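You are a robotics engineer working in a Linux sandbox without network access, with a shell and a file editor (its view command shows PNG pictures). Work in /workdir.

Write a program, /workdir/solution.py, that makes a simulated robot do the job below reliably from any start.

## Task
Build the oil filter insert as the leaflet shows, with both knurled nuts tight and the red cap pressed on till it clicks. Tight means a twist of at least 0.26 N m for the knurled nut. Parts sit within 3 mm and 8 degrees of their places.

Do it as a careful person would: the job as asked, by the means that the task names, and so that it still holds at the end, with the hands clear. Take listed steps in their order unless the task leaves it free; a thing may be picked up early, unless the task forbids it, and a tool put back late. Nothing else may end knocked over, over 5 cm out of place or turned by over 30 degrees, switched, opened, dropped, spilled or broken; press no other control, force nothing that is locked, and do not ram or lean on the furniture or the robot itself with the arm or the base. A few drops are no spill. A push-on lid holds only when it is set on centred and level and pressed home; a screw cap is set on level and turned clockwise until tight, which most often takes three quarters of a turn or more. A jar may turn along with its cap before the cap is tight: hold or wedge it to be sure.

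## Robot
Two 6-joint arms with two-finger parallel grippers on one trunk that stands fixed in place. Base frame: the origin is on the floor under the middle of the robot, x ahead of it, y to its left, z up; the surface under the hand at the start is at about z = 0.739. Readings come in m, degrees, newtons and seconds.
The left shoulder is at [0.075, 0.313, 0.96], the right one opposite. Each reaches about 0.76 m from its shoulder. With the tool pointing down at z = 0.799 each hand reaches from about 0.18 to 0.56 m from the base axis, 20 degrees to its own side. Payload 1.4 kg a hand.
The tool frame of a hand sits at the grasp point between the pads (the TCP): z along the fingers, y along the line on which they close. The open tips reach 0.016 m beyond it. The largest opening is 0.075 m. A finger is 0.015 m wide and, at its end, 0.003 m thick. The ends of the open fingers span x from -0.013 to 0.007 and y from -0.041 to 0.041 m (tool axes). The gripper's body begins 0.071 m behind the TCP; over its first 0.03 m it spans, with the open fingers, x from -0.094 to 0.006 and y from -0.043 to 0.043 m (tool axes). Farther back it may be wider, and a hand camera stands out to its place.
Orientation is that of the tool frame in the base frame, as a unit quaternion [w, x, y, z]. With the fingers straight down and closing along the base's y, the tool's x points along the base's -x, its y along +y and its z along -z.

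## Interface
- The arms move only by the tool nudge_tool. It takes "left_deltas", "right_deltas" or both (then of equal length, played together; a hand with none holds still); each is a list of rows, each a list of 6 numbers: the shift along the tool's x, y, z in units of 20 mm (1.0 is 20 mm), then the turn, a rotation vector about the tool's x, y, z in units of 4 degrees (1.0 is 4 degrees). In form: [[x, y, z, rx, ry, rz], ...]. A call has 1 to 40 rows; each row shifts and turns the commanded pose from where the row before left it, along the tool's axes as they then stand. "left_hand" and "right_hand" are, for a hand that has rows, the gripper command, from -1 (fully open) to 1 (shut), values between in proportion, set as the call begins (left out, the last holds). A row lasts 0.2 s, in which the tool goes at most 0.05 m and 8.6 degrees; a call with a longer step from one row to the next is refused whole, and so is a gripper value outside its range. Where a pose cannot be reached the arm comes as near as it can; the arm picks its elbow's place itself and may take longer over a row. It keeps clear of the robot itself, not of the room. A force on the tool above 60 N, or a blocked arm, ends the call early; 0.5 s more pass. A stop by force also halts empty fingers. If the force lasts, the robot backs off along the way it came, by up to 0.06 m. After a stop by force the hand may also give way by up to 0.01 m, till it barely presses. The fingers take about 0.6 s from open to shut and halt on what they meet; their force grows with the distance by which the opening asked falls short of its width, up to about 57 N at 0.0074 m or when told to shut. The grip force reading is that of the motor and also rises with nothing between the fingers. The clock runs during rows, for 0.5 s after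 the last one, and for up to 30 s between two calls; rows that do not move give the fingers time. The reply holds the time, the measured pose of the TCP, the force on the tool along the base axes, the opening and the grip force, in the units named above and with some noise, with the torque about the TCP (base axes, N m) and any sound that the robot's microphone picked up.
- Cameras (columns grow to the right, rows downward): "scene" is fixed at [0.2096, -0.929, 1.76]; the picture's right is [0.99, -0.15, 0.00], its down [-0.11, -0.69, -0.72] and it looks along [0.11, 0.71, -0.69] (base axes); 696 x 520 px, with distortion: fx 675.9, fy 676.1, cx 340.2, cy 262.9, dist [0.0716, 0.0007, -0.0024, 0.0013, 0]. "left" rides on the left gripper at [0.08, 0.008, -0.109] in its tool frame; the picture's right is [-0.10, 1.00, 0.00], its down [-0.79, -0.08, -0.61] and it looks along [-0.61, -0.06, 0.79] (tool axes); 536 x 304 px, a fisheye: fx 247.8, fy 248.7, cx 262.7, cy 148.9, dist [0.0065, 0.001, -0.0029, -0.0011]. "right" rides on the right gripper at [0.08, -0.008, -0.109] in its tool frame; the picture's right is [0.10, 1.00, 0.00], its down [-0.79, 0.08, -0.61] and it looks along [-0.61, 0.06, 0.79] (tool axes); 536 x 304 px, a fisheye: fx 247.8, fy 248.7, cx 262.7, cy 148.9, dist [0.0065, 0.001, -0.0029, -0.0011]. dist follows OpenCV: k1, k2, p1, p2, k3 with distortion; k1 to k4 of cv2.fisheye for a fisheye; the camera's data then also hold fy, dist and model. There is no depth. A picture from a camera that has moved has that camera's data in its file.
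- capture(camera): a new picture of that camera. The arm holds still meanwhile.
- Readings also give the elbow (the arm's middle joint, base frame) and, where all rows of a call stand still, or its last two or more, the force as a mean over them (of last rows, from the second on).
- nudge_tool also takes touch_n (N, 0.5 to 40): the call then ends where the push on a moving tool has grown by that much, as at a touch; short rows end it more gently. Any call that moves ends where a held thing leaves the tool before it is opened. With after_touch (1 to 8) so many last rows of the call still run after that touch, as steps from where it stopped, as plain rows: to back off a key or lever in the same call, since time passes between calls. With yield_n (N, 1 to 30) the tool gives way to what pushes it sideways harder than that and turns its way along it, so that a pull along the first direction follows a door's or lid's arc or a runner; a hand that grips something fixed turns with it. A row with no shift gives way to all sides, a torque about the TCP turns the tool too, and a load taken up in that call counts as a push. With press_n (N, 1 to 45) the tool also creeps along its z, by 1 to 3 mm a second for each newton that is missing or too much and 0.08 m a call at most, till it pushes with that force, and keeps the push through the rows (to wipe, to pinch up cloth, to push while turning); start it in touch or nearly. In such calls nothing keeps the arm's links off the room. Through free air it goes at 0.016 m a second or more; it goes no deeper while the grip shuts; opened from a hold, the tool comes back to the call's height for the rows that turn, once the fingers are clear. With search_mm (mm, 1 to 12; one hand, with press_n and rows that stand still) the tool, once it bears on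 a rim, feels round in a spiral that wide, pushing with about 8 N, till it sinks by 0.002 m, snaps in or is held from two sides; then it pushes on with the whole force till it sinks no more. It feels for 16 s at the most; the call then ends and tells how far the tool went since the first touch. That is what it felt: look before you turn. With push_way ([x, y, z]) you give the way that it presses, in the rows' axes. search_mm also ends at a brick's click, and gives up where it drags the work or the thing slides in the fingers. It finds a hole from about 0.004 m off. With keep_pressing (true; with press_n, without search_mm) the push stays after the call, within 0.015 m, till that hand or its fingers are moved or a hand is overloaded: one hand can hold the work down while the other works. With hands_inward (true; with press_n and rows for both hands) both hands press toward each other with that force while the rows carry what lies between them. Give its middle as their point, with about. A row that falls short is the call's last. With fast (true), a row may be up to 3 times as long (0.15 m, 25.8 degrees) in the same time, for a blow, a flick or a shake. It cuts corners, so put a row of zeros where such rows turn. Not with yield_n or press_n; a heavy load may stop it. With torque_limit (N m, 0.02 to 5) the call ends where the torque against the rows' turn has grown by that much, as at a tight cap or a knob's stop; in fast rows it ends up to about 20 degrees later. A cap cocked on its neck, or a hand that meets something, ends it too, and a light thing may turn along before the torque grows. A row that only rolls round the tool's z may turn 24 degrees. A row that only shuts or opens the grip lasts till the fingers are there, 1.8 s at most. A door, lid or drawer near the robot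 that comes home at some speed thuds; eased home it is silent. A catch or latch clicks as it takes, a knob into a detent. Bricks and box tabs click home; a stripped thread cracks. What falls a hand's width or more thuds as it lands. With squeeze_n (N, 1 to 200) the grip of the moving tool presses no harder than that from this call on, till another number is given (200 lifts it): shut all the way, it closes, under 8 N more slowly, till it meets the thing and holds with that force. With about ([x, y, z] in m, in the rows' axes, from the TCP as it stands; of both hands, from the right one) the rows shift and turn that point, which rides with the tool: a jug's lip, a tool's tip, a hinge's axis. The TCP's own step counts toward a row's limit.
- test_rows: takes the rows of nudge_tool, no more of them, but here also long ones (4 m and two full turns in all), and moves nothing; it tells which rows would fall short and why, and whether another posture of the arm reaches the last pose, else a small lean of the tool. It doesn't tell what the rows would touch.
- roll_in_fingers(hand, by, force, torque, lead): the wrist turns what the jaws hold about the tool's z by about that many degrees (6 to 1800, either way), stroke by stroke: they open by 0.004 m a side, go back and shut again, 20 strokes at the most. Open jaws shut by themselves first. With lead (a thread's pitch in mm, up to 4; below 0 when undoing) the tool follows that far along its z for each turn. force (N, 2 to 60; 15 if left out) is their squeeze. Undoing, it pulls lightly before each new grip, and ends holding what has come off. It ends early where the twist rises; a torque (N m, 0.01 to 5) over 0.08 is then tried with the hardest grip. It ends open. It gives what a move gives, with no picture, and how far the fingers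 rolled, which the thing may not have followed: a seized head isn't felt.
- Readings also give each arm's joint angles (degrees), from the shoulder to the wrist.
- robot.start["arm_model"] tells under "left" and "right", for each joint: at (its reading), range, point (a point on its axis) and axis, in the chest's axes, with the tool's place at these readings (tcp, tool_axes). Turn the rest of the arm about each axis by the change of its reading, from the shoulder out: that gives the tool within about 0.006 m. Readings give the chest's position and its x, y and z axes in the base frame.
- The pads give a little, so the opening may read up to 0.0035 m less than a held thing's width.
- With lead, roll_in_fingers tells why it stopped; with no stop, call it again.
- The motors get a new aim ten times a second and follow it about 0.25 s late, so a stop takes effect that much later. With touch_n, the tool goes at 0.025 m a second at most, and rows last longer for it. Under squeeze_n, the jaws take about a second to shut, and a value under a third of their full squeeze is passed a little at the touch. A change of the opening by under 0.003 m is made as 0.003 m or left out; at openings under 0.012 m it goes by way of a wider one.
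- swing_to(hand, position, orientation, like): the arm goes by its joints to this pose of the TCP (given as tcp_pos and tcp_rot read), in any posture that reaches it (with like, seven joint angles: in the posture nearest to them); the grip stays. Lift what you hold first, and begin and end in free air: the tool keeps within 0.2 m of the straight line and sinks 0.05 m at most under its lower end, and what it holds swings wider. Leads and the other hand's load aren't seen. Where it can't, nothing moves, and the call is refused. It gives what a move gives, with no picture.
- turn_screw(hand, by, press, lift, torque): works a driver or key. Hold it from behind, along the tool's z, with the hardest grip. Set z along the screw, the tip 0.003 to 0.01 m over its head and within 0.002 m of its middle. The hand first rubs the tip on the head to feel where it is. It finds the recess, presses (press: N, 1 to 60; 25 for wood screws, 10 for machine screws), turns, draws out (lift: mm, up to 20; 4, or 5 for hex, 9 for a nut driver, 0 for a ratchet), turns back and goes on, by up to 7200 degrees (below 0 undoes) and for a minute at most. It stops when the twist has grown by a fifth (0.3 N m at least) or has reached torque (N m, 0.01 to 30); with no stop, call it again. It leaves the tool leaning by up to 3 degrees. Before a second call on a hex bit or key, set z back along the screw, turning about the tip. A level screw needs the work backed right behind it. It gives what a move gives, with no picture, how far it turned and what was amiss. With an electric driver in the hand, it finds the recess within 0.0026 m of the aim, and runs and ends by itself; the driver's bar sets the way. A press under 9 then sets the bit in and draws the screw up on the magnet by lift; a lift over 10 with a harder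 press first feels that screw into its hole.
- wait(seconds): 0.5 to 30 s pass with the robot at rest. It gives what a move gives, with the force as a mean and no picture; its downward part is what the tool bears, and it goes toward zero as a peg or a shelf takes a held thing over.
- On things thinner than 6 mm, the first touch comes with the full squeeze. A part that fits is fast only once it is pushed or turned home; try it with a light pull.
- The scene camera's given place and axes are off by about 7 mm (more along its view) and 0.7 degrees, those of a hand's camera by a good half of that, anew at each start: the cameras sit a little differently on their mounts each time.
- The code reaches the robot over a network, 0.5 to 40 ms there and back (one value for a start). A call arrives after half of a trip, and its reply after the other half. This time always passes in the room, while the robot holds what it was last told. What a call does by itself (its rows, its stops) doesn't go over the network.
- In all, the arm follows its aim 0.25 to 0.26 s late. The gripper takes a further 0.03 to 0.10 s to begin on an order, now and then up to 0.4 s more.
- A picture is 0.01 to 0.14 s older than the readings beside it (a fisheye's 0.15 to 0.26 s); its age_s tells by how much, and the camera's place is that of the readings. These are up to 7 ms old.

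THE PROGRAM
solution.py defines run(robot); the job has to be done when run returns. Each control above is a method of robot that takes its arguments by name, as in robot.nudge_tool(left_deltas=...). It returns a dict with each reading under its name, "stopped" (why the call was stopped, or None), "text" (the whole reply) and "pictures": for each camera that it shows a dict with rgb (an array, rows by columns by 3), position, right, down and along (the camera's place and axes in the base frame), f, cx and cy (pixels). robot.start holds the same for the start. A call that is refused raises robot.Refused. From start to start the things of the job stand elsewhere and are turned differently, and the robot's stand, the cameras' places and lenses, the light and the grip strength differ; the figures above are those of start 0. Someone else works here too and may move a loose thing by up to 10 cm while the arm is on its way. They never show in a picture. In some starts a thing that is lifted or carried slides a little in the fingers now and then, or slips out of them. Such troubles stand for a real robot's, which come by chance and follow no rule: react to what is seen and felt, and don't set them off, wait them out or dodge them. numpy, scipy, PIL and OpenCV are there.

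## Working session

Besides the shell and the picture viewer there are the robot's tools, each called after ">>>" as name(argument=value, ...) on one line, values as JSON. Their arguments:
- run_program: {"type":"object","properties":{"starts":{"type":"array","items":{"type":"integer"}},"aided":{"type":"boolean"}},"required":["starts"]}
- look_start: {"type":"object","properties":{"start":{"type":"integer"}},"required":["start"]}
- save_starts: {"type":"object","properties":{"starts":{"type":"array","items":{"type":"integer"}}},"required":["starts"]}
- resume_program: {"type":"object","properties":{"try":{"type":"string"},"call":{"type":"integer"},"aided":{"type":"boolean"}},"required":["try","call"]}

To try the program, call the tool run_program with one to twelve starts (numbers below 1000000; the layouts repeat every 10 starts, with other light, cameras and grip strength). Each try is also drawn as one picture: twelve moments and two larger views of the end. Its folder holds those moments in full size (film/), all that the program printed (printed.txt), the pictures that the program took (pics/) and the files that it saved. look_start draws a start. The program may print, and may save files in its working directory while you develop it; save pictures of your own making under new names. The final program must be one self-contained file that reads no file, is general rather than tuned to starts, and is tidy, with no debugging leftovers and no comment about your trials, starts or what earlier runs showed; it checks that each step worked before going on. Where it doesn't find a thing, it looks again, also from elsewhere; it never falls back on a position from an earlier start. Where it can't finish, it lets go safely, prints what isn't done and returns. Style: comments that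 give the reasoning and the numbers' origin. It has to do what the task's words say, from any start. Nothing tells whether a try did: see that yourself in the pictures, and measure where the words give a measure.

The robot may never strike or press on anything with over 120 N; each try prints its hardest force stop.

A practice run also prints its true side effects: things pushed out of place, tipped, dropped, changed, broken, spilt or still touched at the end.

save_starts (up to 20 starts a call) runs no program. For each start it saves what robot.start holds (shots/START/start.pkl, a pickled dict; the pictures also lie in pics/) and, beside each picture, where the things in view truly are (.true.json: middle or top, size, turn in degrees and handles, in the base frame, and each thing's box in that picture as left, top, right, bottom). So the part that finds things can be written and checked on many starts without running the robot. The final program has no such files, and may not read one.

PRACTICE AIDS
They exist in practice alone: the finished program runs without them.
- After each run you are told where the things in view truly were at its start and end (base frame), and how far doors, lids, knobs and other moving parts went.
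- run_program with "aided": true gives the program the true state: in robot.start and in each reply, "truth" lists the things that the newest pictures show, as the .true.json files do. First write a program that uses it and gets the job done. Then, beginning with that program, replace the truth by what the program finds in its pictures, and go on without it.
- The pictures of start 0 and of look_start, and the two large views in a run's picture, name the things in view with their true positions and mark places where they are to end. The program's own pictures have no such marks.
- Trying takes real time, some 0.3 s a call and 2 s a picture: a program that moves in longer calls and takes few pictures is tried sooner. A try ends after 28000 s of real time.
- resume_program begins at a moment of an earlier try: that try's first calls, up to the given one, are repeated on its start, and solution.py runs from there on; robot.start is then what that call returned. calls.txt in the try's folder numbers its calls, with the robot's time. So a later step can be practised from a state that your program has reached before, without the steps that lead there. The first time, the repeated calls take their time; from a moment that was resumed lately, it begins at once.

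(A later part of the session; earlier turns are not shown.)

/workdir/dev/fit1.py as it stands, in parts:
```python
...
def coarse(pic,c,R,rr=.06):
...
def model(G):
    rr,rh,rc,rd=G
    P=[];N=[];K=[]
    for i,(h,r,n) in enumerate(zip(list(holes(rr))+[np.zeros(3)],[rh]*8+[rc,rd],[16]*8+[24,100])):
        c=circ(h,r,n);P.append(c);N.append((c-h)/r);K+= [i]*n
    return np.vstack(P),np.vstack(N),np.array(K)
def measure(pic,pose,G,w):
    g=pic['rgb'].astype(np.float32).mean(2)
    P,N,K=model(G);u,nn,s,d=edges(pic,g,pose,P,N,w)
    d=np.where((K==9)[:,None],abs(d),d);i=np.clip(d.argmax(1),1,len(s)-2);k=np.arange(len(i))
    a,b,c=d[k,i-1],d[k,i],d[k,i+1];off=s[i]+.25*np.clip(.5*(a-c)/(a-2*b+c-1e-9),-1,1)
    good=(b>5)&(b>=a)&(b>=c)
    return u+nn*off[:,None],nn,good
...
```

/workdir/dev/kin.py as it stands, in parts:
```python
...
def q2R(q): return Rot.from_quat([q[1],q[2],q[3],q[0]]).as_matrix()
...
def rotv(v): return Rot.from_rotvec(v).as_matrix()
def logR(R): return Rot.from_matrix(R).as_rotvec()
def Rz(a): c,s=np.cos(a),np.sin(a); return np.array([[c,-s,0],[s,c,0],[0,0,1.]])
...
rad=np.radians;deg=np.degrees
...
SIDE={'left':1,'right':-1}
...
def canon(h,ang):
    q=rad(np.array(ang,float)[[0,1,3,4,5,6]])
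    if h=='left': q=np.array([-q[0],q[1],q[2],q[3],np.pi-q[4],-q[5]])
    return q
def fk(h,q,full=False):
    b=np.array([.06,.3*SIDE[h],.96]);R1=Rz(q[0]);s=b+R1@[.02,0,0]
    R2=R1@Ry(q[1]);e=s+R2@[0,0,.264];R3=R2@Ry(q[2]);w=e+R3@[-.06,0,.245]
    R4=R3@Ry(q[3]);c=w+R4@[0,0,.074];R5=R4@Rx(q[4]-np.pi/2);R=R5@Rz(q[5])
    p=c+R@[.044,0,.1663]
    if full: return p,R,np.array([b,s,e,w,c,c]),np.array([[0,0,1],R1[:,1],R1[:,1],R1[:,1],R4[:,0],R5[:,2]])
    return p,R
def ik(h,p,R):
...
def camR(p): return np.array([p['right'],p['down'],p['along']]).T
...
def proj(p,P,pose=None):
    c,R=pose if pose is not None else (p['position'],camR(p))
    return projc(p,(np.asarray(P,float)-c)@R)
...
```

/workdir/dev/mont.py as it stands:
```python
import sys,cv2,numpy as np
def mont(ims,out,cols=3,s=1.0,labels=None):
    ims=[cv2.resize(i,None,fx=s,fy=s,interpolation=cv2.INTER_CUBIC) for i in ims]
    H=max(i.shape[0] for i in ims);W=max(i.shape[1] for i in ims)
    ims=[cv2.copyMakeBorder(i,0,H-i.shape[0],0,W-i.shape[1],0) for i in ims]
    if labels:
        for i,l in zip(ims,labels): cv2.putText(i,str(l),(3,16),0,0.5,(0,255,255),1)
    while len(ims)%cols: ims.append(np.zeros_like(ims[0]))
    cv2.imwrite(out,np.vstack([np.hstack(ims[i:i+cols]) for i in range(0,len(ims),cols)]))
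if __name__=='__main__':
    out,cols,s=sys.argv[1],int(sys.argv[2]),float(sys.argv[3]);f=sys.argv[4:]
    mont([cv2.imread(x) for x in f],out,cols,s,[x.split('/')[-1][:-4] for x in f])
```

>>> run_program(starts=[0,1,3], aided=true)

```text
start 0: the program ran to its end; ended at 228 s after 147 calls; force stops 0; side effects: none; picture: runs/005_start0/film.png
truly, at the start (base frame, m): filter candle middle [0.41, 0.287, 0.811], turned -86.0 degrees; filter candle middle [0.465, 0.291, 0.811], turned -86.0 degrees; filter candle middle [0.414, 0.231, 0.811], turned -86.0 degrees; filter candle middle [0.47, 0.235, 0.811], turned -86.0 degrees; filter candle middle [0.38, -0.123, 0.811], turned -89.0 degrees; filter candle middle [0.436, -0.122, 0.811], turned -89.0 degrees; filter candle middle [0.381, -0.179, 0.811], turned -89.0 degrees; filter candle middle [0.437, -0.178, 0.811], turned -89.0 degrees; distance tube middle [0.312, 0.464, 0.821], turned -84.0 degrees; distance tube middle [0.324, 0.348, 0.821], turned -84.0 degrees; bronze bush middle [0.312, 0.239, 0.754], turned -147.0 degrees; drive shaft middle [0.318, 0.406, 0.826], turned -84.0 degrees; top plate middle [0.48, -0.3, 0.75], turned -93.0 degrees; gear wheel middle [0.312, 0.013, 0.746], turned 176.0 degrees; retaining cap middle [0.409, 0.397, 0.747], turned -70.0 degrees; knurled nut middle [0.315, -0.076, 0.747], turned -8.0 degrees
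truly, at the end (base frame, m): filter candle middle [0.41, 0.287, 0.811], turned -86.0 degrees; filter candle middle [0.465, 0.291, 0.811], turned -86.0 degrees; filter candle middle [0.414, 0.231, 0.811], turned -86.0 degrees; filter candle middle [0.47, 0.235, 0.811], turned -86.0 degrees; filter candle middle [0.38, -0.123, 0.811], turned -89.0 degrees; filter candle middle [0.436, -0.122, 0.811], turned -89.0 degrees; filter candle middle [0.381, -0.179, 0.811], turned -89.0 degrees; filter candle middle [0.437, -0.178, 0.811], turned -89.0 degrees; distance tube middle [0.312, 0.464, 0.821], turned -84.0 degrees; distance tube middle [0.324, 0.348, 0.821], turned -84.0 degrees; bronze bush middle [0.312, 0.239, 0.754], turned -147.0 degrees; drive shaft middle [0.318, 0.406, 0.826], turned -84.0 degrees; top plate middle [0.48, -0.3, 0.75], turned -93.0 degrees; gear wheel middle [0.312, 0.013, 0.746], turned 176.0 degrees; retaining cap middle [0.409, 0.397, 0.747], turned -70.0 degrees; knurled nut middle [0.315, -0.076, 0.747], turned -8.0 degrees
0.02 -0.19] q [ 32.5  39.6  56.4  60.   78.6 -84.9] F [-2.7, -1.0, -0.6] [-0.04, -0.03, 0.01] w 0.0749 None
right cmd [ 0.3791 -0.1146  0.9759] err mm [ 0.7  0.2 -1.3] deg [-0.02  0.37  0.27] q [28.9 28.1 69.8 81.7 99.1 52. ] F [0.9, 0.6, 1.1] [0.01, -0.02, 0.0] w 0.0749 None
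right cmd [ 0.3276 -0.0483  0.9616] err mm [ 0.1 -1.8 -1.6] deg [-0.21  0.26 -0.19] q [ 48.3  21.1  83.7  69.2  89.8 -50.9] F [-1.4, -2.7, -2.6] [0.03, -0.06, -0.02] w 0.0749 None
right cmd [ 0.3765 -0.0297  0.9849] err mm [-0.3  0.6  1.1] deg [-0.17 -0.18  0.05] q [ 30.2  25.7  74.5  75.8  78.7 100. ] F [-1.4, -1.1, -0.6] [0.01, -0.01, 0.03] w 0.0749 None
right cmd [ 0.3782 -0.0134  0.9787] err mm [ 0.2 -0.1  1.9] deg [ 0.32  0.29 -0.34] q [38.5 34.2 59.1 83.9 96.2 88.7] F [-1.7, -2.8, -1.2] [-0.01, 0.0, -0.01] w 0.0749 None
right cmd [ 0.3891 -0.1095  0.9636] err mm [-0.3 -0.3  0.2] deg [-0.47  0.04 -0.2 ] q [ 31.6   7.8 101.2  55.2  78.8 -97.8] F [0.8, 0.8, -0.2] [-0.02, -0.01, -0.02] w 0.0749 None
right cmd [ 0.33 -0.25  1.03] err mm [-1.4  1.1 -0.7] deg [-0.14  0.52  0.21] q [10.8 -2.4 94.9 73.3 92.8 10.2] F [-0.2, -0.3, -1.1] [0.02, -0.01, 0.0] w 0.0749 None
right cmd [ 0.25 -0.45  1.03] err mm [-0.1 -1.4  0.9] deg [-0.35  0.1  -0.42] q [-37.9  -5.   96.8  78.1  89.1  -7.4] F [1.1, -0.7, 0.3] [-0.07, 0.0, 0.0] w 0.0749 None
right cmd [ 0.33 -0.12  1.12] err mm [-0.9 -1.7 -3.2] deg [-0.54  0.75 -0.46] q [ 12.6 -10.7  96.8  58.8  36.  -48.3] F [-0.1, -1.0, -1.1] [0.02, 0.02, -0.02] w 0.0749 None
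left cmd [0.39 0.04 1.03] err mm [-3.4 -1.5 -0.6] deg [-0.02  0.09 -0.36] q [-42.8  19.8  71.3  65.9  70.4 -38.4] F [-2.4, 2.6, -3.9] [-0.04, -0.01, -0.08] w 0.0749 None
left cmd [0.33 0.03 1.04] err mm [ 0.4 -1.6 -1.8] deg [0.22 0.2  0.42] q [-45.2   2.8  92.5  49.9  89.6  -0.6] F [2.1, -1.2, 0.9] [0.03, -0.02, 0.0] w 0.0749 None
left cmd [0.4  0.04 1.06] err mm [ 1.3 -2.1 -2.6] deg [ 0.48  0.21 -0.06] q [-53.8  -2.  117.   -0.4  38.8 -19.3] F [1.5, -2.0, 1.0] [0.06, -0.01, 0.0] w 0.0749 None
left cmd [0.39 0.04 1.06] err mm [-0.9 -3.2 -1.9] deg [ 0.28  0.11 -0.09] q [ -52.4  -10.4  134.6  -10.4   40.1 -108.4] F [0.2, -0.3, 0.1] [0.03, -0.01, 0.0] w 0.0749 None
left cmd [0.39 0.04 1.06] err mm [-1.  -2.8 -1.7] deg [ 0.28  0.11 -0.09] q [ -52.4  -10.5  134.7  -10.4   40.2 -108.3] F [0.9, -0.3, 0.1] [-0.02, -0.01, 0.0] w 0.0 None
left cmd [0.39 0.04 1.06] err mm [-0.6 -0.9 -1.1] deg [ 0.   -0.07 -0.  ] q [-61.    5.7 117.8  -4.8  32.3  65.1] F [0.1, 1.8, -0.8] [0.0, 0.03, -0.04] w 0.0 None

start 1: the program ran to its end; ended at 211 s after 129 calls; force stops 0; side effects: none; picture: runs/005_start1/film.png
truly, at the start (base frame, m): filter candle middle [0.487, 0.209, 0.806], turned -94.0 degrees; filter candle middle [0.543, 0.205, 0.806], turned -94.0 degrees; filter candle middle [0.484, 0.153, 0.806], turned -94.0 degrees; filter candle middle [0.54, 0.149, 0.806], turned -94.0 degrees; filter candle middle [0.498, -0.122, 0.806], turned -103.0 degrees; filter candle middle [0.552, -0.135, 0.806], turned -103.0 degrees; filter candle middle [0.485, -0.177, 0.806], turned -103.0 degrees; filter candle middle [0.54, -0.19, 0.806], turned -103.0 degrees; distance tube middle [0.491, 0.444, 0.816], turned -116.0 degrees; distance tube middle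 [0.439, 0.34, 0.816], turned -116.0 degrees; bronze bush middle [0.631, 0.158, 0.749], turned -132.0 degrees; drive shaft middle [0.465, 0.392, 0.82], turned -116.0 degrees; top plate middle [0.524, -0.329, 0.745], turned -96.0 degrees; gear wheel middle [0.376, -0.211, 0.741], turned -92.0 degrees; retaining cap middle [0.686, 0.289, 0.742], turned 158.0 degrees; knurled nut middle [0.408, 0.106, 0.742], turned -160.0 degrees
truly, at the end (base frame, m): filter candle middle [0.487, 0.209, 0.806], turned -94.0 degrees; filter candle middle [0.543, 0.205, 0.806], turned -94.0 degrees; filter candle middle [0.484, 0.153, 0.806], turned -94.0 degrees; filter candle middle [0.54, 0.149, 0.806], turned -94.0 degrees; filter candle middle [0.498, -0.122, 0.806], turned -103.0 degrees; filter candle middle [0.552, -0.135, 0.806], turned -103.0 degrees; filter candle middle [0.485, -0.177, 0.806], turned -103.0 degrees; filter candle middle [0.54, -0.19, 0.806], turned -103.0 degrees; distance tube middle [0.491, 0.444, 0.816], turned -116.0 degrees; distance tube middle [0.439, 0.34, 0.816], turned -116.0 degrees; bronze bush middle [0.631, 0.158, 0.749], turned -132.0 degrees; drive shaft middle [0.465, 0.392, 0.82], turned -116.0 degrees; top plate middle [0.524, -0.329, 0.745], turned -96.0 degrees; gear wheel middle [0.376, -0.211, 0.741], turned -92.0 degrees; retaining cap middle [0.686, 0.289, 0.742], turned 158.0 degrees; knurled nut middle [0.408, 0.106, 0.742], turned -160.0 degrees
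[ 34.5  17.6  93.   39.5  77.2 -15.7] F [-0.9, 0.2, -1.1] [-0.02, 0.01, -0.02] w 0.075 None
right cmd [0.4273 0.0059 0.9822] err mm [1.6 0.2 2.1] deg [ 0.34 -0.04  0.21] q [40.7 44.9 40.6 76.2 94.1  3.7] F [0.1, 0.2, 0.1] [-0.01, 0.02, 0.02] w 0.075 None
right cmd [ 0.4011 -0.073   0.9506] err mm [ 0.2 -0.7 -1.7] deg [-0.48  0.18  0.29] q [ 23.    2.6 122.6  10.7  74.6  47. ] F [1.5, 0.1, -0.1] [-0.04, -0.01, -0.01] w 0.075 None
right cmd [ 0.4509 -0.0462  1.0301] err mm [-1.4 -1.9  0.5] deg [ 0.42 -0.13 -0.17] q [ 35.7  36.5  44.9  76.4 103.9  23.3] F [-2.7, -1.7, -1.6] [0.04, -0.02, -0.04] w 0.075 None
right cmd [ 0.4727 -0.053   0.9535] err mm [ 1.  -0.  -3.4] deg [-0.47  0.33  0.04] q [26.1 25.5 84.7 36.4 82.  22.3] F [3.7, 2.7, 0.6] [-0.04, 0.09, -0.01] w 0.075 None
right cmd [ 0.4814 -0.1165  1.0144] err mm [ 2.3 -1.2 -2.4] deg [0.15 0.19 0.05] q [ 28.3  16.4  84.9  41.6  96.1 -30.6] F [1.3, 0.2, -0.4] [0.03, 0.0, -0.02] w 0.075 None
right cmd [ 0.4462 -0.0289  1.0095] err mm [ 0.4 -2.5 -0.4] deg [-0.04 -0.23  0.15] q [33.9 40.5 42.6 76.9 92.4 18.3] F [-5.6, -4.4, -4.0] [0.01, -0.09, -0.02] w 0.075 None
right cmd [0.4607 0.019  0.9787] err mm [ 1.  -2.4 -0. ] deg [0.09 0.25 0.4 ] q [ 38.1  43.5  45.6  68.3 100.5  46.5] F [1.5, 0.4, 0.5] [0.0, 0.02, 0.03] w 0.075 None
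right cmd [ 0.4815 -0.0619  0.98  ] err mm [ 0.2 -0.9 -2.8] deg [-0.38  0.31  0.12] q [ 34.   32.6  65.4  59.9  90.6 -58.7] F [-0.7, -0.1, 0.1] [0.0, -0.01, -0.02] w 0.075 None
right cmd [0.4905 0.0405 0.9751] err mm [ 0.2 -1.6 -3.3] deg [-0.46  0.43  0.23] q [ 41.2  28.9  81.   33.  114.4  92.8] F [1.2, 0.0, 0.1] [-0.02, 0.04, 0.03] w 0.075 None
right cmd [ 0.4158 -0.1467  0.9688] err mm [ 2.2 -0.2 -0.8] deg [-0.12 -0.47 -0.1 ] q [13.9 30.  71.  79.5 82.1 65.7] F [-0.8, -0.7, -0.7] [0.0, -0.02, -0.03] w 0.075 None
right cmd [ 0.369  -0.0332  0.969 ] err mm [ 1.8 -1.6 -1.2] deg [-0.28  0.13 -0.31] q [ 30.3   7.9 106.8  28.7  62.6  -5.8] F [0.6, 1.0, -0.1] [0.0, 0.01, -0.04] w 0.075 None
right cmd [ 0.496  -0.0784  0.9569] err mm [ 0.9 -0.4  2.2] deg [ 0.18 -0.14  0.43] q [ 33.2  28.3  79.1  39.4 109.2   0.5] F [-0.3, -0.6, 0.3] [-0.02, 0.04, 0.02] w 0.075 None
right cmd [ 0.33 -0.25  1.03] err mm [ 2.4 -2.3 -0.7] deg [-0.51 -0.17  0.39] q [10.3 -2.3 94.8 72.6 93.1  9.5] F [1.2, 0.8, 0.4] [-0.03, -0.03, 0.03] w 0.075 None
right cmd [ 0.25 -0.45  1.03] err mm [ 0.9 -1.3 -2.3] deg [-0.16  0.06  0.07] q [-37.8  -4.8  97.4  77.5  88.8  -7.8] F [1.9, 0.2, 0.7] [-0.01, -0.01, 0.0] w 0.075 None

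start 3: the program ran to its end; ended at 193 s after 130 calls; force stops 0; side effects: none; picture: runs/005_start3/film.png
truly, at the start (base frame, m): filter candle middle [0.373, 0.377, 0.802], turned -79.0 degrees; filter candle middle [0.428, 0.388, 0.802], turned -79.0 degrees; filter candle middle [0.384, 0.322, 0.802], turned -79.0 degrees; filter candle middle [0.439, 0.333, 0.802], turned -79.0 degrees; filter candle middle [0.471, -0.008, 0.802], turned -88.0 degrees; filter candle middle [0.527, -0.006, 0.802], turned -88.0 degrees; filter candle middle [0.474, -0.064, 0.802], turned -88.0 degrees; filter candle middle [0.53, -0.062, 0.802], turned -88.0 degrees; distance tube middle [0.377, 0.578, 0.813], turned -94.0 degrees; distance tube middle [0.368, 0.463, 0.813], turned -94.0 degrees; bronze bush middle [0.527, 0.344, 0.745], turned 39.0 degrees; drive shaft middle [0.372, 0.52, 0.817], turned -94.0 degrees; top plate middle [0.593, -0.191, 0.742], turned 13.0 degrees; gear wheel middle [0.355, -0.099, 0.738], turned -98.0 degrees; retaining cap middle [0.247, 0.508, 0.738], turned -43.0 degrees; knurled nut middle [0.426, -0.25, 0.739], turned -118.0 degrees
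truly, at the end (base frame, m): filter candle middle [0.373, 0.377, 0.802], turned -79.0 degrees; filter candle middle [0.428, 0.388, 0.802], turned -79.0 degrees; filter candle middle [0.384, 0.322, 0.802], turned -79.0 degrees; filter candle middle [0.439, 0.333, 0.802], turned -79.0 degrees; filter candle middle [0.471, -0.008, 0.802], turned -88.0 degrees; filter candle middle [0.527, -0.006, 0.802], turned -88.0 degrees; filter candle middle [0.474, -0.064, 0.802], turned -88.0 degrees; filter candle middle [0.53, -0.062, 0.802], turned -88.0 degrees; distance tube middle [0.377, 0.578, 0.813], turned -94.0 degrees; distance tube middle [0.368, 0.463, 0.813], turned -94.0 degrees; bronze bush middle [0.527, 0.344, 0.745], turned 39.0 degrees; drive shaft middle [0.372, 0.52, 0.817], turned -94.0 degrees; top plate middle [0.593, -0.191, 0.742], turned 13.0 degrees; gear wheel middle [0.355, -0.099, 0.738], turned -98.0 degrees; retaining cap middle [0.247, 0.508, 0.738], turned -43.0 degrees; knurled nut middle [0.426, -0.25, 0.739], turned -118.0 degrees
1  0.11] q [ 41.5  40.2  47.2  63.8  92.1 -43.2] F [0.8, 1.0, 0.5] [0.03, -0.01, 0.03] w 0.075 None
right cmd [0.3485 0.0455 1.0166] err mm [-0.9  1.  -2.8] deg [-0.39  0.45  0.1 ] q [ 62.4  28.   68.8  59.1 125.3   2.2] F [0.3, 1.9, -0.3] [-0.01, 0.05, -0.01] w 0.075 None
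right cmd [0.5056 0.0189 0.9859] err mm [-1.6 -0.8  0.5] deg [ 0.01 -0.19 -0.1 ] q [ 34.4  38.4  57.   49.8  75.5 -44.2] F [-2.9, -1.8, -1.5] [0.01, 0.0, -0.02] w 0.075 None
right cmd [0.3836 0.0268 0.973 ] err mm [ 1.1  0.5 -2.4] deg [-0.02 -0.03  0.21] q [46.8 32.  66.  60.3 99.3 18.6] F [2.1, 0.6, 0.7] [0.05, -0.01, 0.01] w 0.075 None
right cmd [0.4513 0.0067 0.9859] err mm [-1.   0.  -0.3] deg [0.21 0.31 0.14] q [ 43.9  32.4  65.7  51.7 102.4 -19.3] F [-0.7, 1.1, 0.3] [0.04, 0.03, -0.01] w 0.075 None
right cmd [ 0.5607 -0.0146  0.9994] err mm [-0.8  0.3  2.8] deg [-0.11 -0.07 -0.17] q [ 26.2  41.   52.5  47.5  65.3 -57.6] F [-3.6, -0.3, -0.5] [0.02, 0.02, -0.01] w 0.075 None
right cmd [0.4112 0.0421 0.9683] err mm [ 0.3 -0.9 -2. ] deg [-0.55  0.4  -0.11] q [ 49.3  15.9 102.1  16.6  92.9 -53.1] F [-2.2, -1.6, -1.3] [0.03, 0.02, 0.04] w 0.075 None
right cmd [0.4464 0.0248 0.9612] err mm [ 0.1 -0.5  0.7] deg [ 0.11 -0.37  0.06] q [ 49.4  30.9  77.7  36.1 117.3  -9.3] F [-1.6, -1.9, -0.3] [0.04, 0.01, 0.06] w 0.075 None
right cmd [0.27   0.0322 0.9865] err mm [ 0.8  1.  -2.4] deg [-0.28 -0.11  0.12] q [ 48.4  23.6  76.6  79.9  82.6 106.4] F [0.9, 1.7, 0.4] [-0.02, -0.01, 0.0] w 0.075 None
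right cmd [0.468  0.0225 0.9821] err mm [-2.4  0.5  0.4] deg [-0.13  0.3  -0.08] q [ 45.4  29.1  75.9  35.7 105.4 -25.3] F [-1.4, -0.7, -0.6] [-0.01, 0.0, 0.01] w 0.075 None
right cmd [0.4777 0.0028 0.9818] err mm [-1.6  0.   1.6] deg [ 0.07 -0.56 -0.08] q [ 35.5  34.7  61.7  52.   80.9 -29.6] F [-2.3, -1.0, -1.7] [0.02, 0.0, -0.07] w 0.075 None
right cmd [ 0.3488 -0.0243  0.974 ] err mm [-1.   0.2 -2.1] deg [-0.45  0.17  0.31] q [34.3 28.7 72.1 76.8 81.2 69.8] F [1.2, 0.7, -1.8] [0.02, -0.08, 0.05] w 0.075 None
right cmd [0.532  0.042  1.0304] err mm [-0.8  0.7 -2.4] deg [-0.19  0.33 -0.19] q [ 32.9  46.9  35.7  64.6  64.4 -93.1] F [1.4, 1.9, 0.9] [0.0, 0.01, -0.04] w 0.075 None
right cmd [ 0.33 -0.25  1.03] err mm [ 0.   1.6 -1.5] deg [0.07 0.07 0.36] q [10.8 -2.5 95.2 72.6 92.6 10.2] F [3.5, 1.4, 2.1] [0.01, 0.03, -0.03] w 0.075 None
right cmd [ 0.25 -0.45  1.03] err mm [-0.1  1.   1.2] deg [-0.21 -0.16 -0.03] q [-37.6  -5.4  97.1  78.1  88.7  -7.5] F [1.1, 0.3, 0.9] [-0.04, 0.01, 0.03] w 0.075 None
```

```bash
cd /workdir; cat > dev/fit2.py <<'E'
from fit1 import *
G=np.array([.06,.008,.012,.078])
def refine(p,pose):
    c,R=pose;P=model(G)[0]
    for w in [5,3,2,1.5,1.5]:
        u,n,g=measure(p,(c,R),G,w)
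        f=lambda x:((proj(p,P,(c+x[:3],rotv(x[3:])@R))-u)*n).sum(1)[g]
        r=least_squares(f,np.zeros(6),loss='cauchy',f_scale=.2*w,x_scale=1e-3,max_nfev=15);c,R=c+r.x[:3],rotv(r.x[3:])@R
    return c,R,np.mean(abs(r.fun)<.4)*g.mean()
if __name__=='__main__':
  for d in sys.argv[1:]:
    LL=pickle.load(open(d+'/log.pkl','rb'));B=LL[-1]['B'];RB=Rz(rad(90));out=[]
    for l in LL:
        if l['tag']!='base':continue
        p=l['pic'];sc,c,R=coarse(p,RB.T@(p['position']-B),RB.T@camR(p));c,R,qq=refine(p,(c,R))
        out.append(dict(h=l['cam'],state=l['state'],c=RB@c,R=RB@R,q=qq,nc=p['position'],nR=camR(p),B=B,cmd=l['cmd']))
    print(d,np.round([o['q'] for o in out],2))
    pickle.dump(out,open(d+'/poses.pkl','wb'))
E
cd dev; time python3 fit2.py ../runs/005_start0 ../runs/005_start1 ../runs/005_start3; cd ..; python3 - <<'E'
import pickle,sys;sys.path.insert(0,'dev');from mont import mont
L=pickle.load(open('runs/005_start0/log.pkl','rb'))
mont([l['pic']['rgb'][::-1,::-1,::-1].copy() for l in L if l['tag'] in('grip','shut') and l['cam']!='scene'],'tmp/a.png',3,1.1)
E
```

```text
../runs/005_start0 [0.78 0.76 0.83 0.81 0.78 0.88 0.8  0.79 0.83 0.82 0.75 0.87 0.82 0.85 0.91 0.68 0.87 0.88 0.87 0.77 0.58 0.68 0.82 0.87 0.8  0.81 0.73 0.78 0.79 0.65 0.75 0.81 0.83 0.79 0.82 0.86 0.81 0.83 0.89
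 0.84 0.79 0.76 0.9  0.7  0.79 0.84 0.88 0.79 0.72 0.79 0.77 0.9  0.8  0.81 0.92 0.79 0.75 0.74 0.71 0.82]
../runs/005_start1 [0.83 0.84 0.83 0.85 0.9  0.85 0.87 0.86 0.84 0.81 0.83 0.84 0.87 0.77 0.89 0.83 0.84 0.86 0.88 0.84 0.88 0.83 0.84 0.86 0.87 0.83 0.84 0.81 0.81 0.81 0.56 0.61 0.62 0.54 0.56 0.65 0.64 0.63 0.58
 0.65 0.55 0.57 0.63 0.71 0.48 0.51 0.56 0.6  0.6  0.57 0.58 0.63 0.53 0.58 0.63 0.66 0.63 0.65 0.6  0.64]
../runs/005_start3 [0.86 0.77 0.84 0.87 0.83 0.83 0.93 0.93 0.83 0.84 0.86 0.8  0.9  0.85 0.77 0.82 0.85 0.85 0.85 0.87 0.8  0.84 0.9  0.83 0.85 0.81 0.85 0.81 0.87 0.89 0.46 0.48 0.67 0.54 0.46 0.47 0.5  0.46 0.54
 0.48 0.48 0.58 0.52 0.48 0.57 0.53 0.66 0.58 0.49 0.54 0.54 0.56 0.5  0.59 0.62 0.62 0.57 0.51 0.58 0.61]
real	0m43.086s
user	0m42.745s
sys	0m0.364s
```

View /workdir/tmp/a.png

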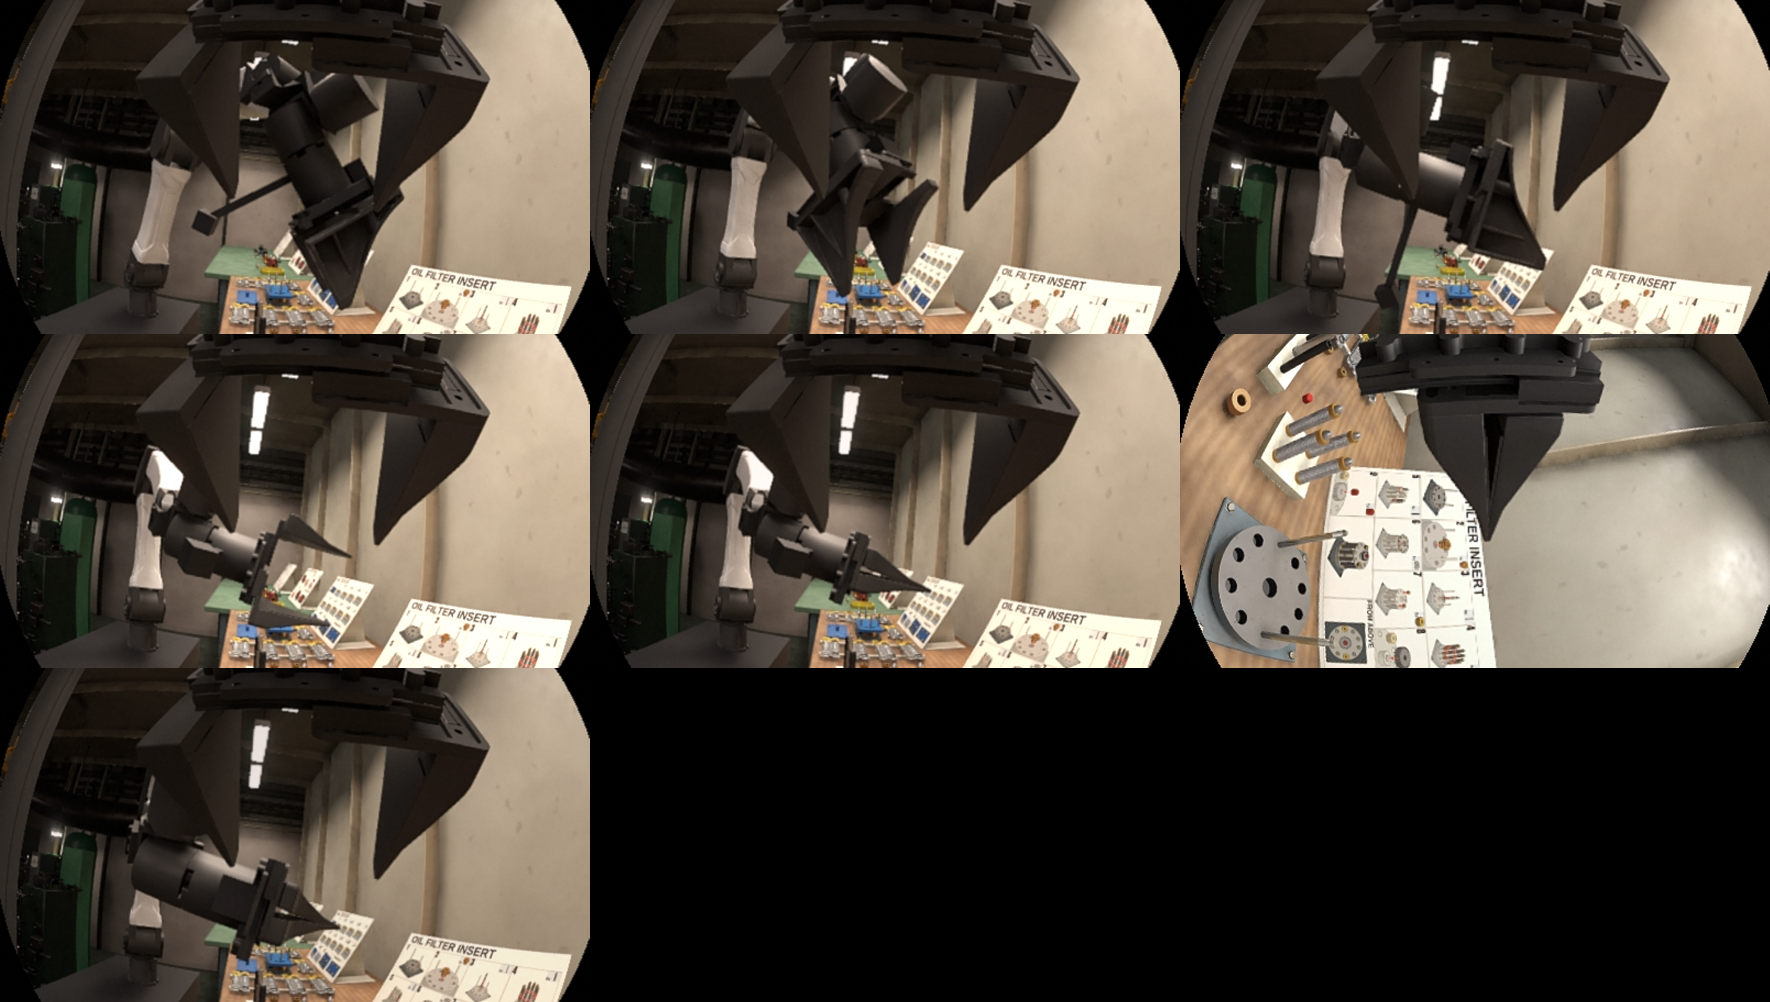

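```bash
cd /workdir/dev; cat > errfit.py <<'E'
from kin import *
import pickle,sys
from scipy.optimize import least_squares
np.set_printoptions(precision=2,suppress=True,linewidth=200)
MASS=[1.47,.98,.47,.40,.9]
def grav(h,q):
    p,R,P,A=fk(h,q,True)
    C=[(P[1]+P[2])/2,(P[2]+P[3])/2,(P[3]+P[4])/2,P[4]+R[:,2]*.02,P[4]+R[:,2]*.08]
    return np.array([sum(A[j]@np.cross(C[k]-P[j],[0,0,-9.81*MASS[k]]) for k in range(5) if k+1>=j) for j in range(6)])
def qexact(h,st):
    return ik(h,np.array(st[h+'_tcp_pos']),q2R(st[h+'_tcp_rot']))
def fitit(D,use,verbose=True):
    for o in D:
        h=o['h'];p,R=np.array(o['state'][h+'_tcp_pos']),q2R(o['state'][h+'_tcp_rot'])
        o['qq']=canon(h,o['state'][h+'_joint angles']);o['qq']=(o['qq']+qexact(h,o['state']))/2;o['g']=grav(h,o['qq'])
        o['mc']=R.T@(o['nc']-p);U,_,V=np.linalg.svd(R.T@o['nR']);o['mR']=U@V
        o['dq']=o['qq']-ik(h,*o['cmd'][h])
    mc={h:np.mean([o['mc'] for o in D if o['h']==h],0) for h in SIDE};mR={h:Rot.from_matrix([o['mR'] for o in D if o['h']==h]).mean().as_matrix() for h in SIDE}
    names=dict(off=6,cam=6,comp=6,bl=6,base=6,scale=6,dq=6,len=3,sin=12)
    idx={};n=4
    for h in SIDE:
        for k in use: idx[h,k]=slice(n,n+names[k]);n+=names[k]
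    def f(x):
        r=[]
        for o in D:
            h=o['h'];g=lambda k:x[idx[h,k]] if k in use else np.zeros(names[k])
            q=o['qq']+g('off')+g('comp')*o['g']*.1+g('bl')*np.tanh(o['g']/.05)*.3+g('scale')*(o['qq']-rad([0,20,80,60,90,0]))+g('dq')*o['dq']*20+g('sin')[:6]*np.sin(o['qq'])+g('sin')[6:]*np.cos(o['qq'])
            p,R,P,A=fk(h,q,True);p=p+(np.diff(P[1:5],axis=0).T@g('len'))
            b=g('base');Rb=rotv(b[3:]);p=Rb@(p-P[0])+P[0]+b[:3];R=Rb@R
            c=p+R@(mc[h]+g('cam')[:3]);Rc=R@rotv(g('cam')[3:])@mR[h]
            Bw=o['B']+x[:3];Rw=Rz(x[3])
            r.append(np.r_[(Rc.T@(Bw-c)+o['R'].T@o['c'])@o['R'].T/.0004,logR(Rw@o['R']@Rc.T)/.0025])
        return np.r_[np.ravel(r),x/.05]
    r=least_squares(f,np.zeros(n),loss='soft_l1',x_scale=.01);e=r.fun[:len(D)*6].reshape(-1,6)
    for h in SIDE:
        m=np.array([o['h']==h for o in D]);print(use,h,'rms mm',e[m,:3].std(0)*.4,'deg',deg(e[m,3:].std(0)*.0025))
        if verbose:
            for k in use:
                v=r.x[idx[h,k]];print('    ',k,np.r_[v[:3]*1e3,deg(v[3:])] if k in('cam','base') else deg(v))
    if verbose: print('  B',D[0]['B']*1e3+r.x[:3]*1e3,deg(r.x[3]))
    return r
if __name__=='__main__':
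  for s in [0,1,3]:
    D=pickle.load(open(f'../runs/005_start{s}/poses.pkl','rb'))
    fitit(D,['off','cam'],True)
    for u in [['off','cam','comp'],['off','cam','comp','bl'],['off','cam','comp','scale'],['off','cam','comp','base']]: fitit(D,u,False)
E
time python3 errfit.py
```

```text
['off', 'cam'] left rms mm [0.7  0.88 0.74] deg [0.14 0.11 0.13]
     off [-0.78  0.19 -0.37 -2.43 -1.2  -0.16]
     cam [-0.9   3.4  -2.66  0.55 -0.31 -0.19]
['off', 'cam'] right rms mm [0.63 1.05 0.66] deg [0.17 0.19 0.16]
     off [-1.05  0.13  0.31 -1.72 -1.11  0.23]
     cam [-0.61  2.21 -0.47 -0.41 -0.58  0.21]
  B [483.75  47.69 779.14] 3.4315620100562017
['off', 'cam', 'comp'] left rms mm [0.67 0.69 0.6 ] deg [0.11 0.13 0.13]
['off', 'cam', 'comp'] right rms mm [0.65 0.96 0.53] deg [0.17 0.17 0.15]
['off', 'cam', 'comp', 'bl'] left rms mm [0.67 0.69 0.61] deg [0.11 0.13 0.13]
['off', 'cam', 'comp', 'bl'] right rms mm [0.66 0.95 0.52] deg [0.17 0.17 0.16]
['off', 'cam', 'comp', 'scale'] left rms mm [0.56 0.64 0.59] deg [0.13 0.11 0.13]
['off', 'cam', 'comp', 'scale'] right rms mm [0.7  0.78 0.54] deg [0.16 0.16 0.17]
['off', 'cam', 'comp', 'base'] left rms mm [0.63 0.59 0.42] deg [0.11 0.12 0.12]
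['off', 'cam', 'comp', 'base'] right rms mm [0.64 0.78 0.37] deg [0.14 0.17 0.12]
['off', 'cam'] left rms mm [0.86 0.88 0.9 ] deg [0.17 0.12 0.12]
     off [ 1.4  -0.3   0.85  1.04  2.01  1.75]
     cam [-1.89  5.03 -3.2  -0.06 -0.6   1.69]
['off', 'cam'] right rms mm [0.78 1.03 1.02] deg [0.33 0.17 0.24]
     off [ 0.09 -0.08  0.44  0.21 -1.04  2.51]
     cam [  4.19   3.59 -12.76   0.2   -0.49   2.45]
  B [582.6    7.24 775.92] -3.538220610376578
['off', 'cam', 'comp'] left rms mm [0.64 0.9  0.67] deg [0.16 0.13 0.12]
['off', 'cam', 'comp'] right rms mm [0.89 0.89 0.7 ] deg [0.32 0.19 0.23]
['off', 'cam', 'comp', 'bl'] left rms mm [0.55 0.78 0.72] deg [0.17 0.12 0.11]
['off', 'cam', 'comp', 'bl'] right rms mm [0.79 0.93 0.68] deg [0.32 0.21 0.23]
['off', 'cam', 'comp', 'scale'] left rms mm [0.57 0.91 0.65] deg [0.17 0.12 0.12]
['off', 'cam', 'comp', 'scale'] right rms mm [0.79 0.87 0.72] deg [0.32 0.2  0.23]
['off', 'cam', 'comp', 'base'] left rms mm [0.49 0.86 0.28] deg [0.11 0.11 0.12]
['off', 'cam', 'comp', 'base'] right rms mm [0.68 0.83 0.78] deg [0.28 0.19 0.22]
['off', 'cam'] left rms mm [0.59 0.99 0.92] deg [0.19 0.14 0.11]
     off [-0.46  0.05 -0.26 -0.74  1.84  0.13]
     cam [-0.5   0.8   3.72 -0.44  0.07  0.13]
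['off', 'cam'] right rms mm [0.66 1.45 1.11] deg [0.24 0.2  0.32]
     off [ 0.91  0.15 -0.05  1.27  5.7  -0.65]
     cam [ 2.46  1.48 -0.08 -0.04  0.12 -0.66]
  B [471.04 132.57 772.33] 2.9771270183695036
['off', 'cam', 'comp'] left rms mm [0.53 0.8  0.67] deg [0.19 0.16 0.11]
['off', 'cam', 'comp'] right rms mm [0.69 1.25 1.05] deg [0.3  0.2  0.32]
['off', 'cam', 'comp', 'bl'] left rms mm [0.42 0.75 0.7 ] deg [0.2  0.15 0.11]
['off', 'cam', 'comp', 'bl'] right rms mm [0.69 1.25 1.05] deg [0.3  0.2  0.32]
['off', 'cam', 'comp', 'scale'] left rms mm [0.6  0.71 0.65] deg [0.18 0.16 0.13]
['off', 'cam', 'comp', 'scale'] right rms mm [0.7  1.08 1.05] deg [0.29 0.19 0.32]
['off', 'cam', 'comp', 'base'] left rms mm [0.52 0.63 0.38] deg [0.14 0.16 0.12]
['off', 'cam', 'comp', 'base'] right rms mm [0.67 1.18 0.89] deg [0.25 0.2  0.31]
real	1m52.473s
user	2m21.241s
sys	0m0.078s
```

```bash
cd /workdir/dev; cat > fit3.py <<'E'
from fit1 import *
from scipy.sparse import lil_matrix
G=np.array([.06,.008,.012,.078]);RB=Rz(rad(90))
for d in sys.argv[1:]:
  LL=[l for l in pickle.load(open(d+'/log.pkl','rb')) if l['tag']=='base'];D=pickle.load(open(d+'/poses.pkl','rb'))
  for h in SIDE:
    L=[l for l in LL if l['cam']==h][:30];poses=[(RB.T@o['c'],RB.T@o['R']) for o in D if o['h']==h]
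    p0=L[0]['pic'];k=np.zeros(7)
    def cam(p,k): return dict(p,f=p['f']*(1+k[0]),fy=p['fy']*(1+k[0]+k[1]),cx=p['cx']+k[2]*250,cy=p['cy']+k[3]*250,dist=p['dist']+[k[4],0,0,0])
    for w in [2,1.5]:
        M=[measure(cam(l['pic'],k),ps,G,w) for l,ps in zip(L,poses)]
        def f(x):
            P=model(G+[0,x[5],x[5],x[6]])[0]
            return np.concatenate([(((proj(cam(l['pic'],x[:5]),P,(c+x[7+6*i:10+6*i],rotv(x[10+6*i:13+6*i])@R))-m[0])*m[1]).sum(1))[m[2]] for i,(l,(c,R),m) in enumerate(zip(L,poses,M))])
        n=[m[2].sum() for m in M];S=lil_matrix((sum(n),7+6*len(L)));S[:,:7]=1;a=0
        for i,b in enumerate(n): S[a:a+b,7+6*i:13+6*i]=1;a+=b
        x=np.r_[k,np.zeros(6*len(L))];r0=f(x)
        from scipy.optimize._numdiff import approx_derivative,group_columns
        gr=group_columns(S)
        for it in range(8):
            r=f(x);J=approx_derivative(f,x,method='2-point',sparsity=(S,gr)).toarray();W=1/(1+(r/.3)**2)
            H=J.T@(J*W[:,None]);x=x-np.linalg.solve(H,J.T@(W*r))
        k=x[:7];poses=[(c+x[7+6*i:10+6*i],rotv(x[10+6*i:13+6*i])@R) for i,(c,R) in enumerate(poses)]
    print(d,h,'f%,asp%,cx,cy,k1,dr,dR',k*[100,100,250,250,1,1e3,1e3],'sd',np.sqrt(np.diag(np.linalg.inv(H)))[:5]*.2*[100,100,250,250,1],'med',np.median(abs(r0)),np.median(abs(r)))
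    for o,(c,R) in zip([o for o in D if o['h']==h],poses): o['c']=RB@c;o['R']=RB@R
  pickle.dump(D,open(d+'/poses2.pkl','wb'))
E
time python3 fit3.py ../runs/005_start0 ../runs/005_start1 ../runs/005_start3; cd ..; python3 dev/mont.py tmp/a.png 3 1.2 $(ls runs/005_start1/pics/*right.png | sed -n 3p) $(ls runs/005_start3/pics/*right.png | sed -n '3p;9p') $(ls runs/005_start1/pics/*left.png | sed -n 3p) $(ls runs/005_start3/pics/*left.png | sed -n '3p;9p')
```

```text
../runs/005_start0 left f%,asp%,cx,cy,k1,dr,dR [-1.273 -0.285  1.869 -2.023 -0.002  0.099 -0.042] sd [0.161 0.088 1.229 1.495 0.001] med 0.10079590533056011 0.10090680278719259
../runs/005_start0 right f%,asp%,cx,cy,k1,dr,dR [-0.997 -0.452 -0.749  3.742  0.003 -0.133  0.004] sd [0.141 0.075 1.047 1.231 0.001] med 0.1076560263171379 0.10751739097662841
../runs/005_start1 left f%,asp%,cx,cy,k1,dr,dR [-1.638 -0.071 -3.211  1.526 -0.001 -0.07  -0.038] sd [0.162 0.115 1.252 1.481 0.001] med 0.10013000640580243 0.09959762119391194
../runs/005_start1 right f%,asp%,cx,cy,k1,dr,dR [-3.094 -0.25   1.03  -6.999 -0.001 -0.612 -0.003] sd [0.153 0.115 1.35  1.478 0.001] med 0.1299075441454279 0.12990607123626158
../runs/005_start3 left f%,asp%,cx,cy,k1,dr,dR [-1.081 -0.253 -0.272  1.58   0.002  0.077 -0.039] sd [0.2   0.089 0.915 1.466 0.001] med 0.10213601131276671 0.10207438318969654
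../runs/005_start3 right f%,asp%,cx,cy,k1,dr,dR [-2.557 -0.755  1.371 -1.529  0.003 -0.682  0.127] sd [0.163 0.104 1.366 1.537 0.001] med 0.1314623044767954 0.13060533179031486
real	0m4.936s
user	0m8.974s
sys	0m0.188s
```

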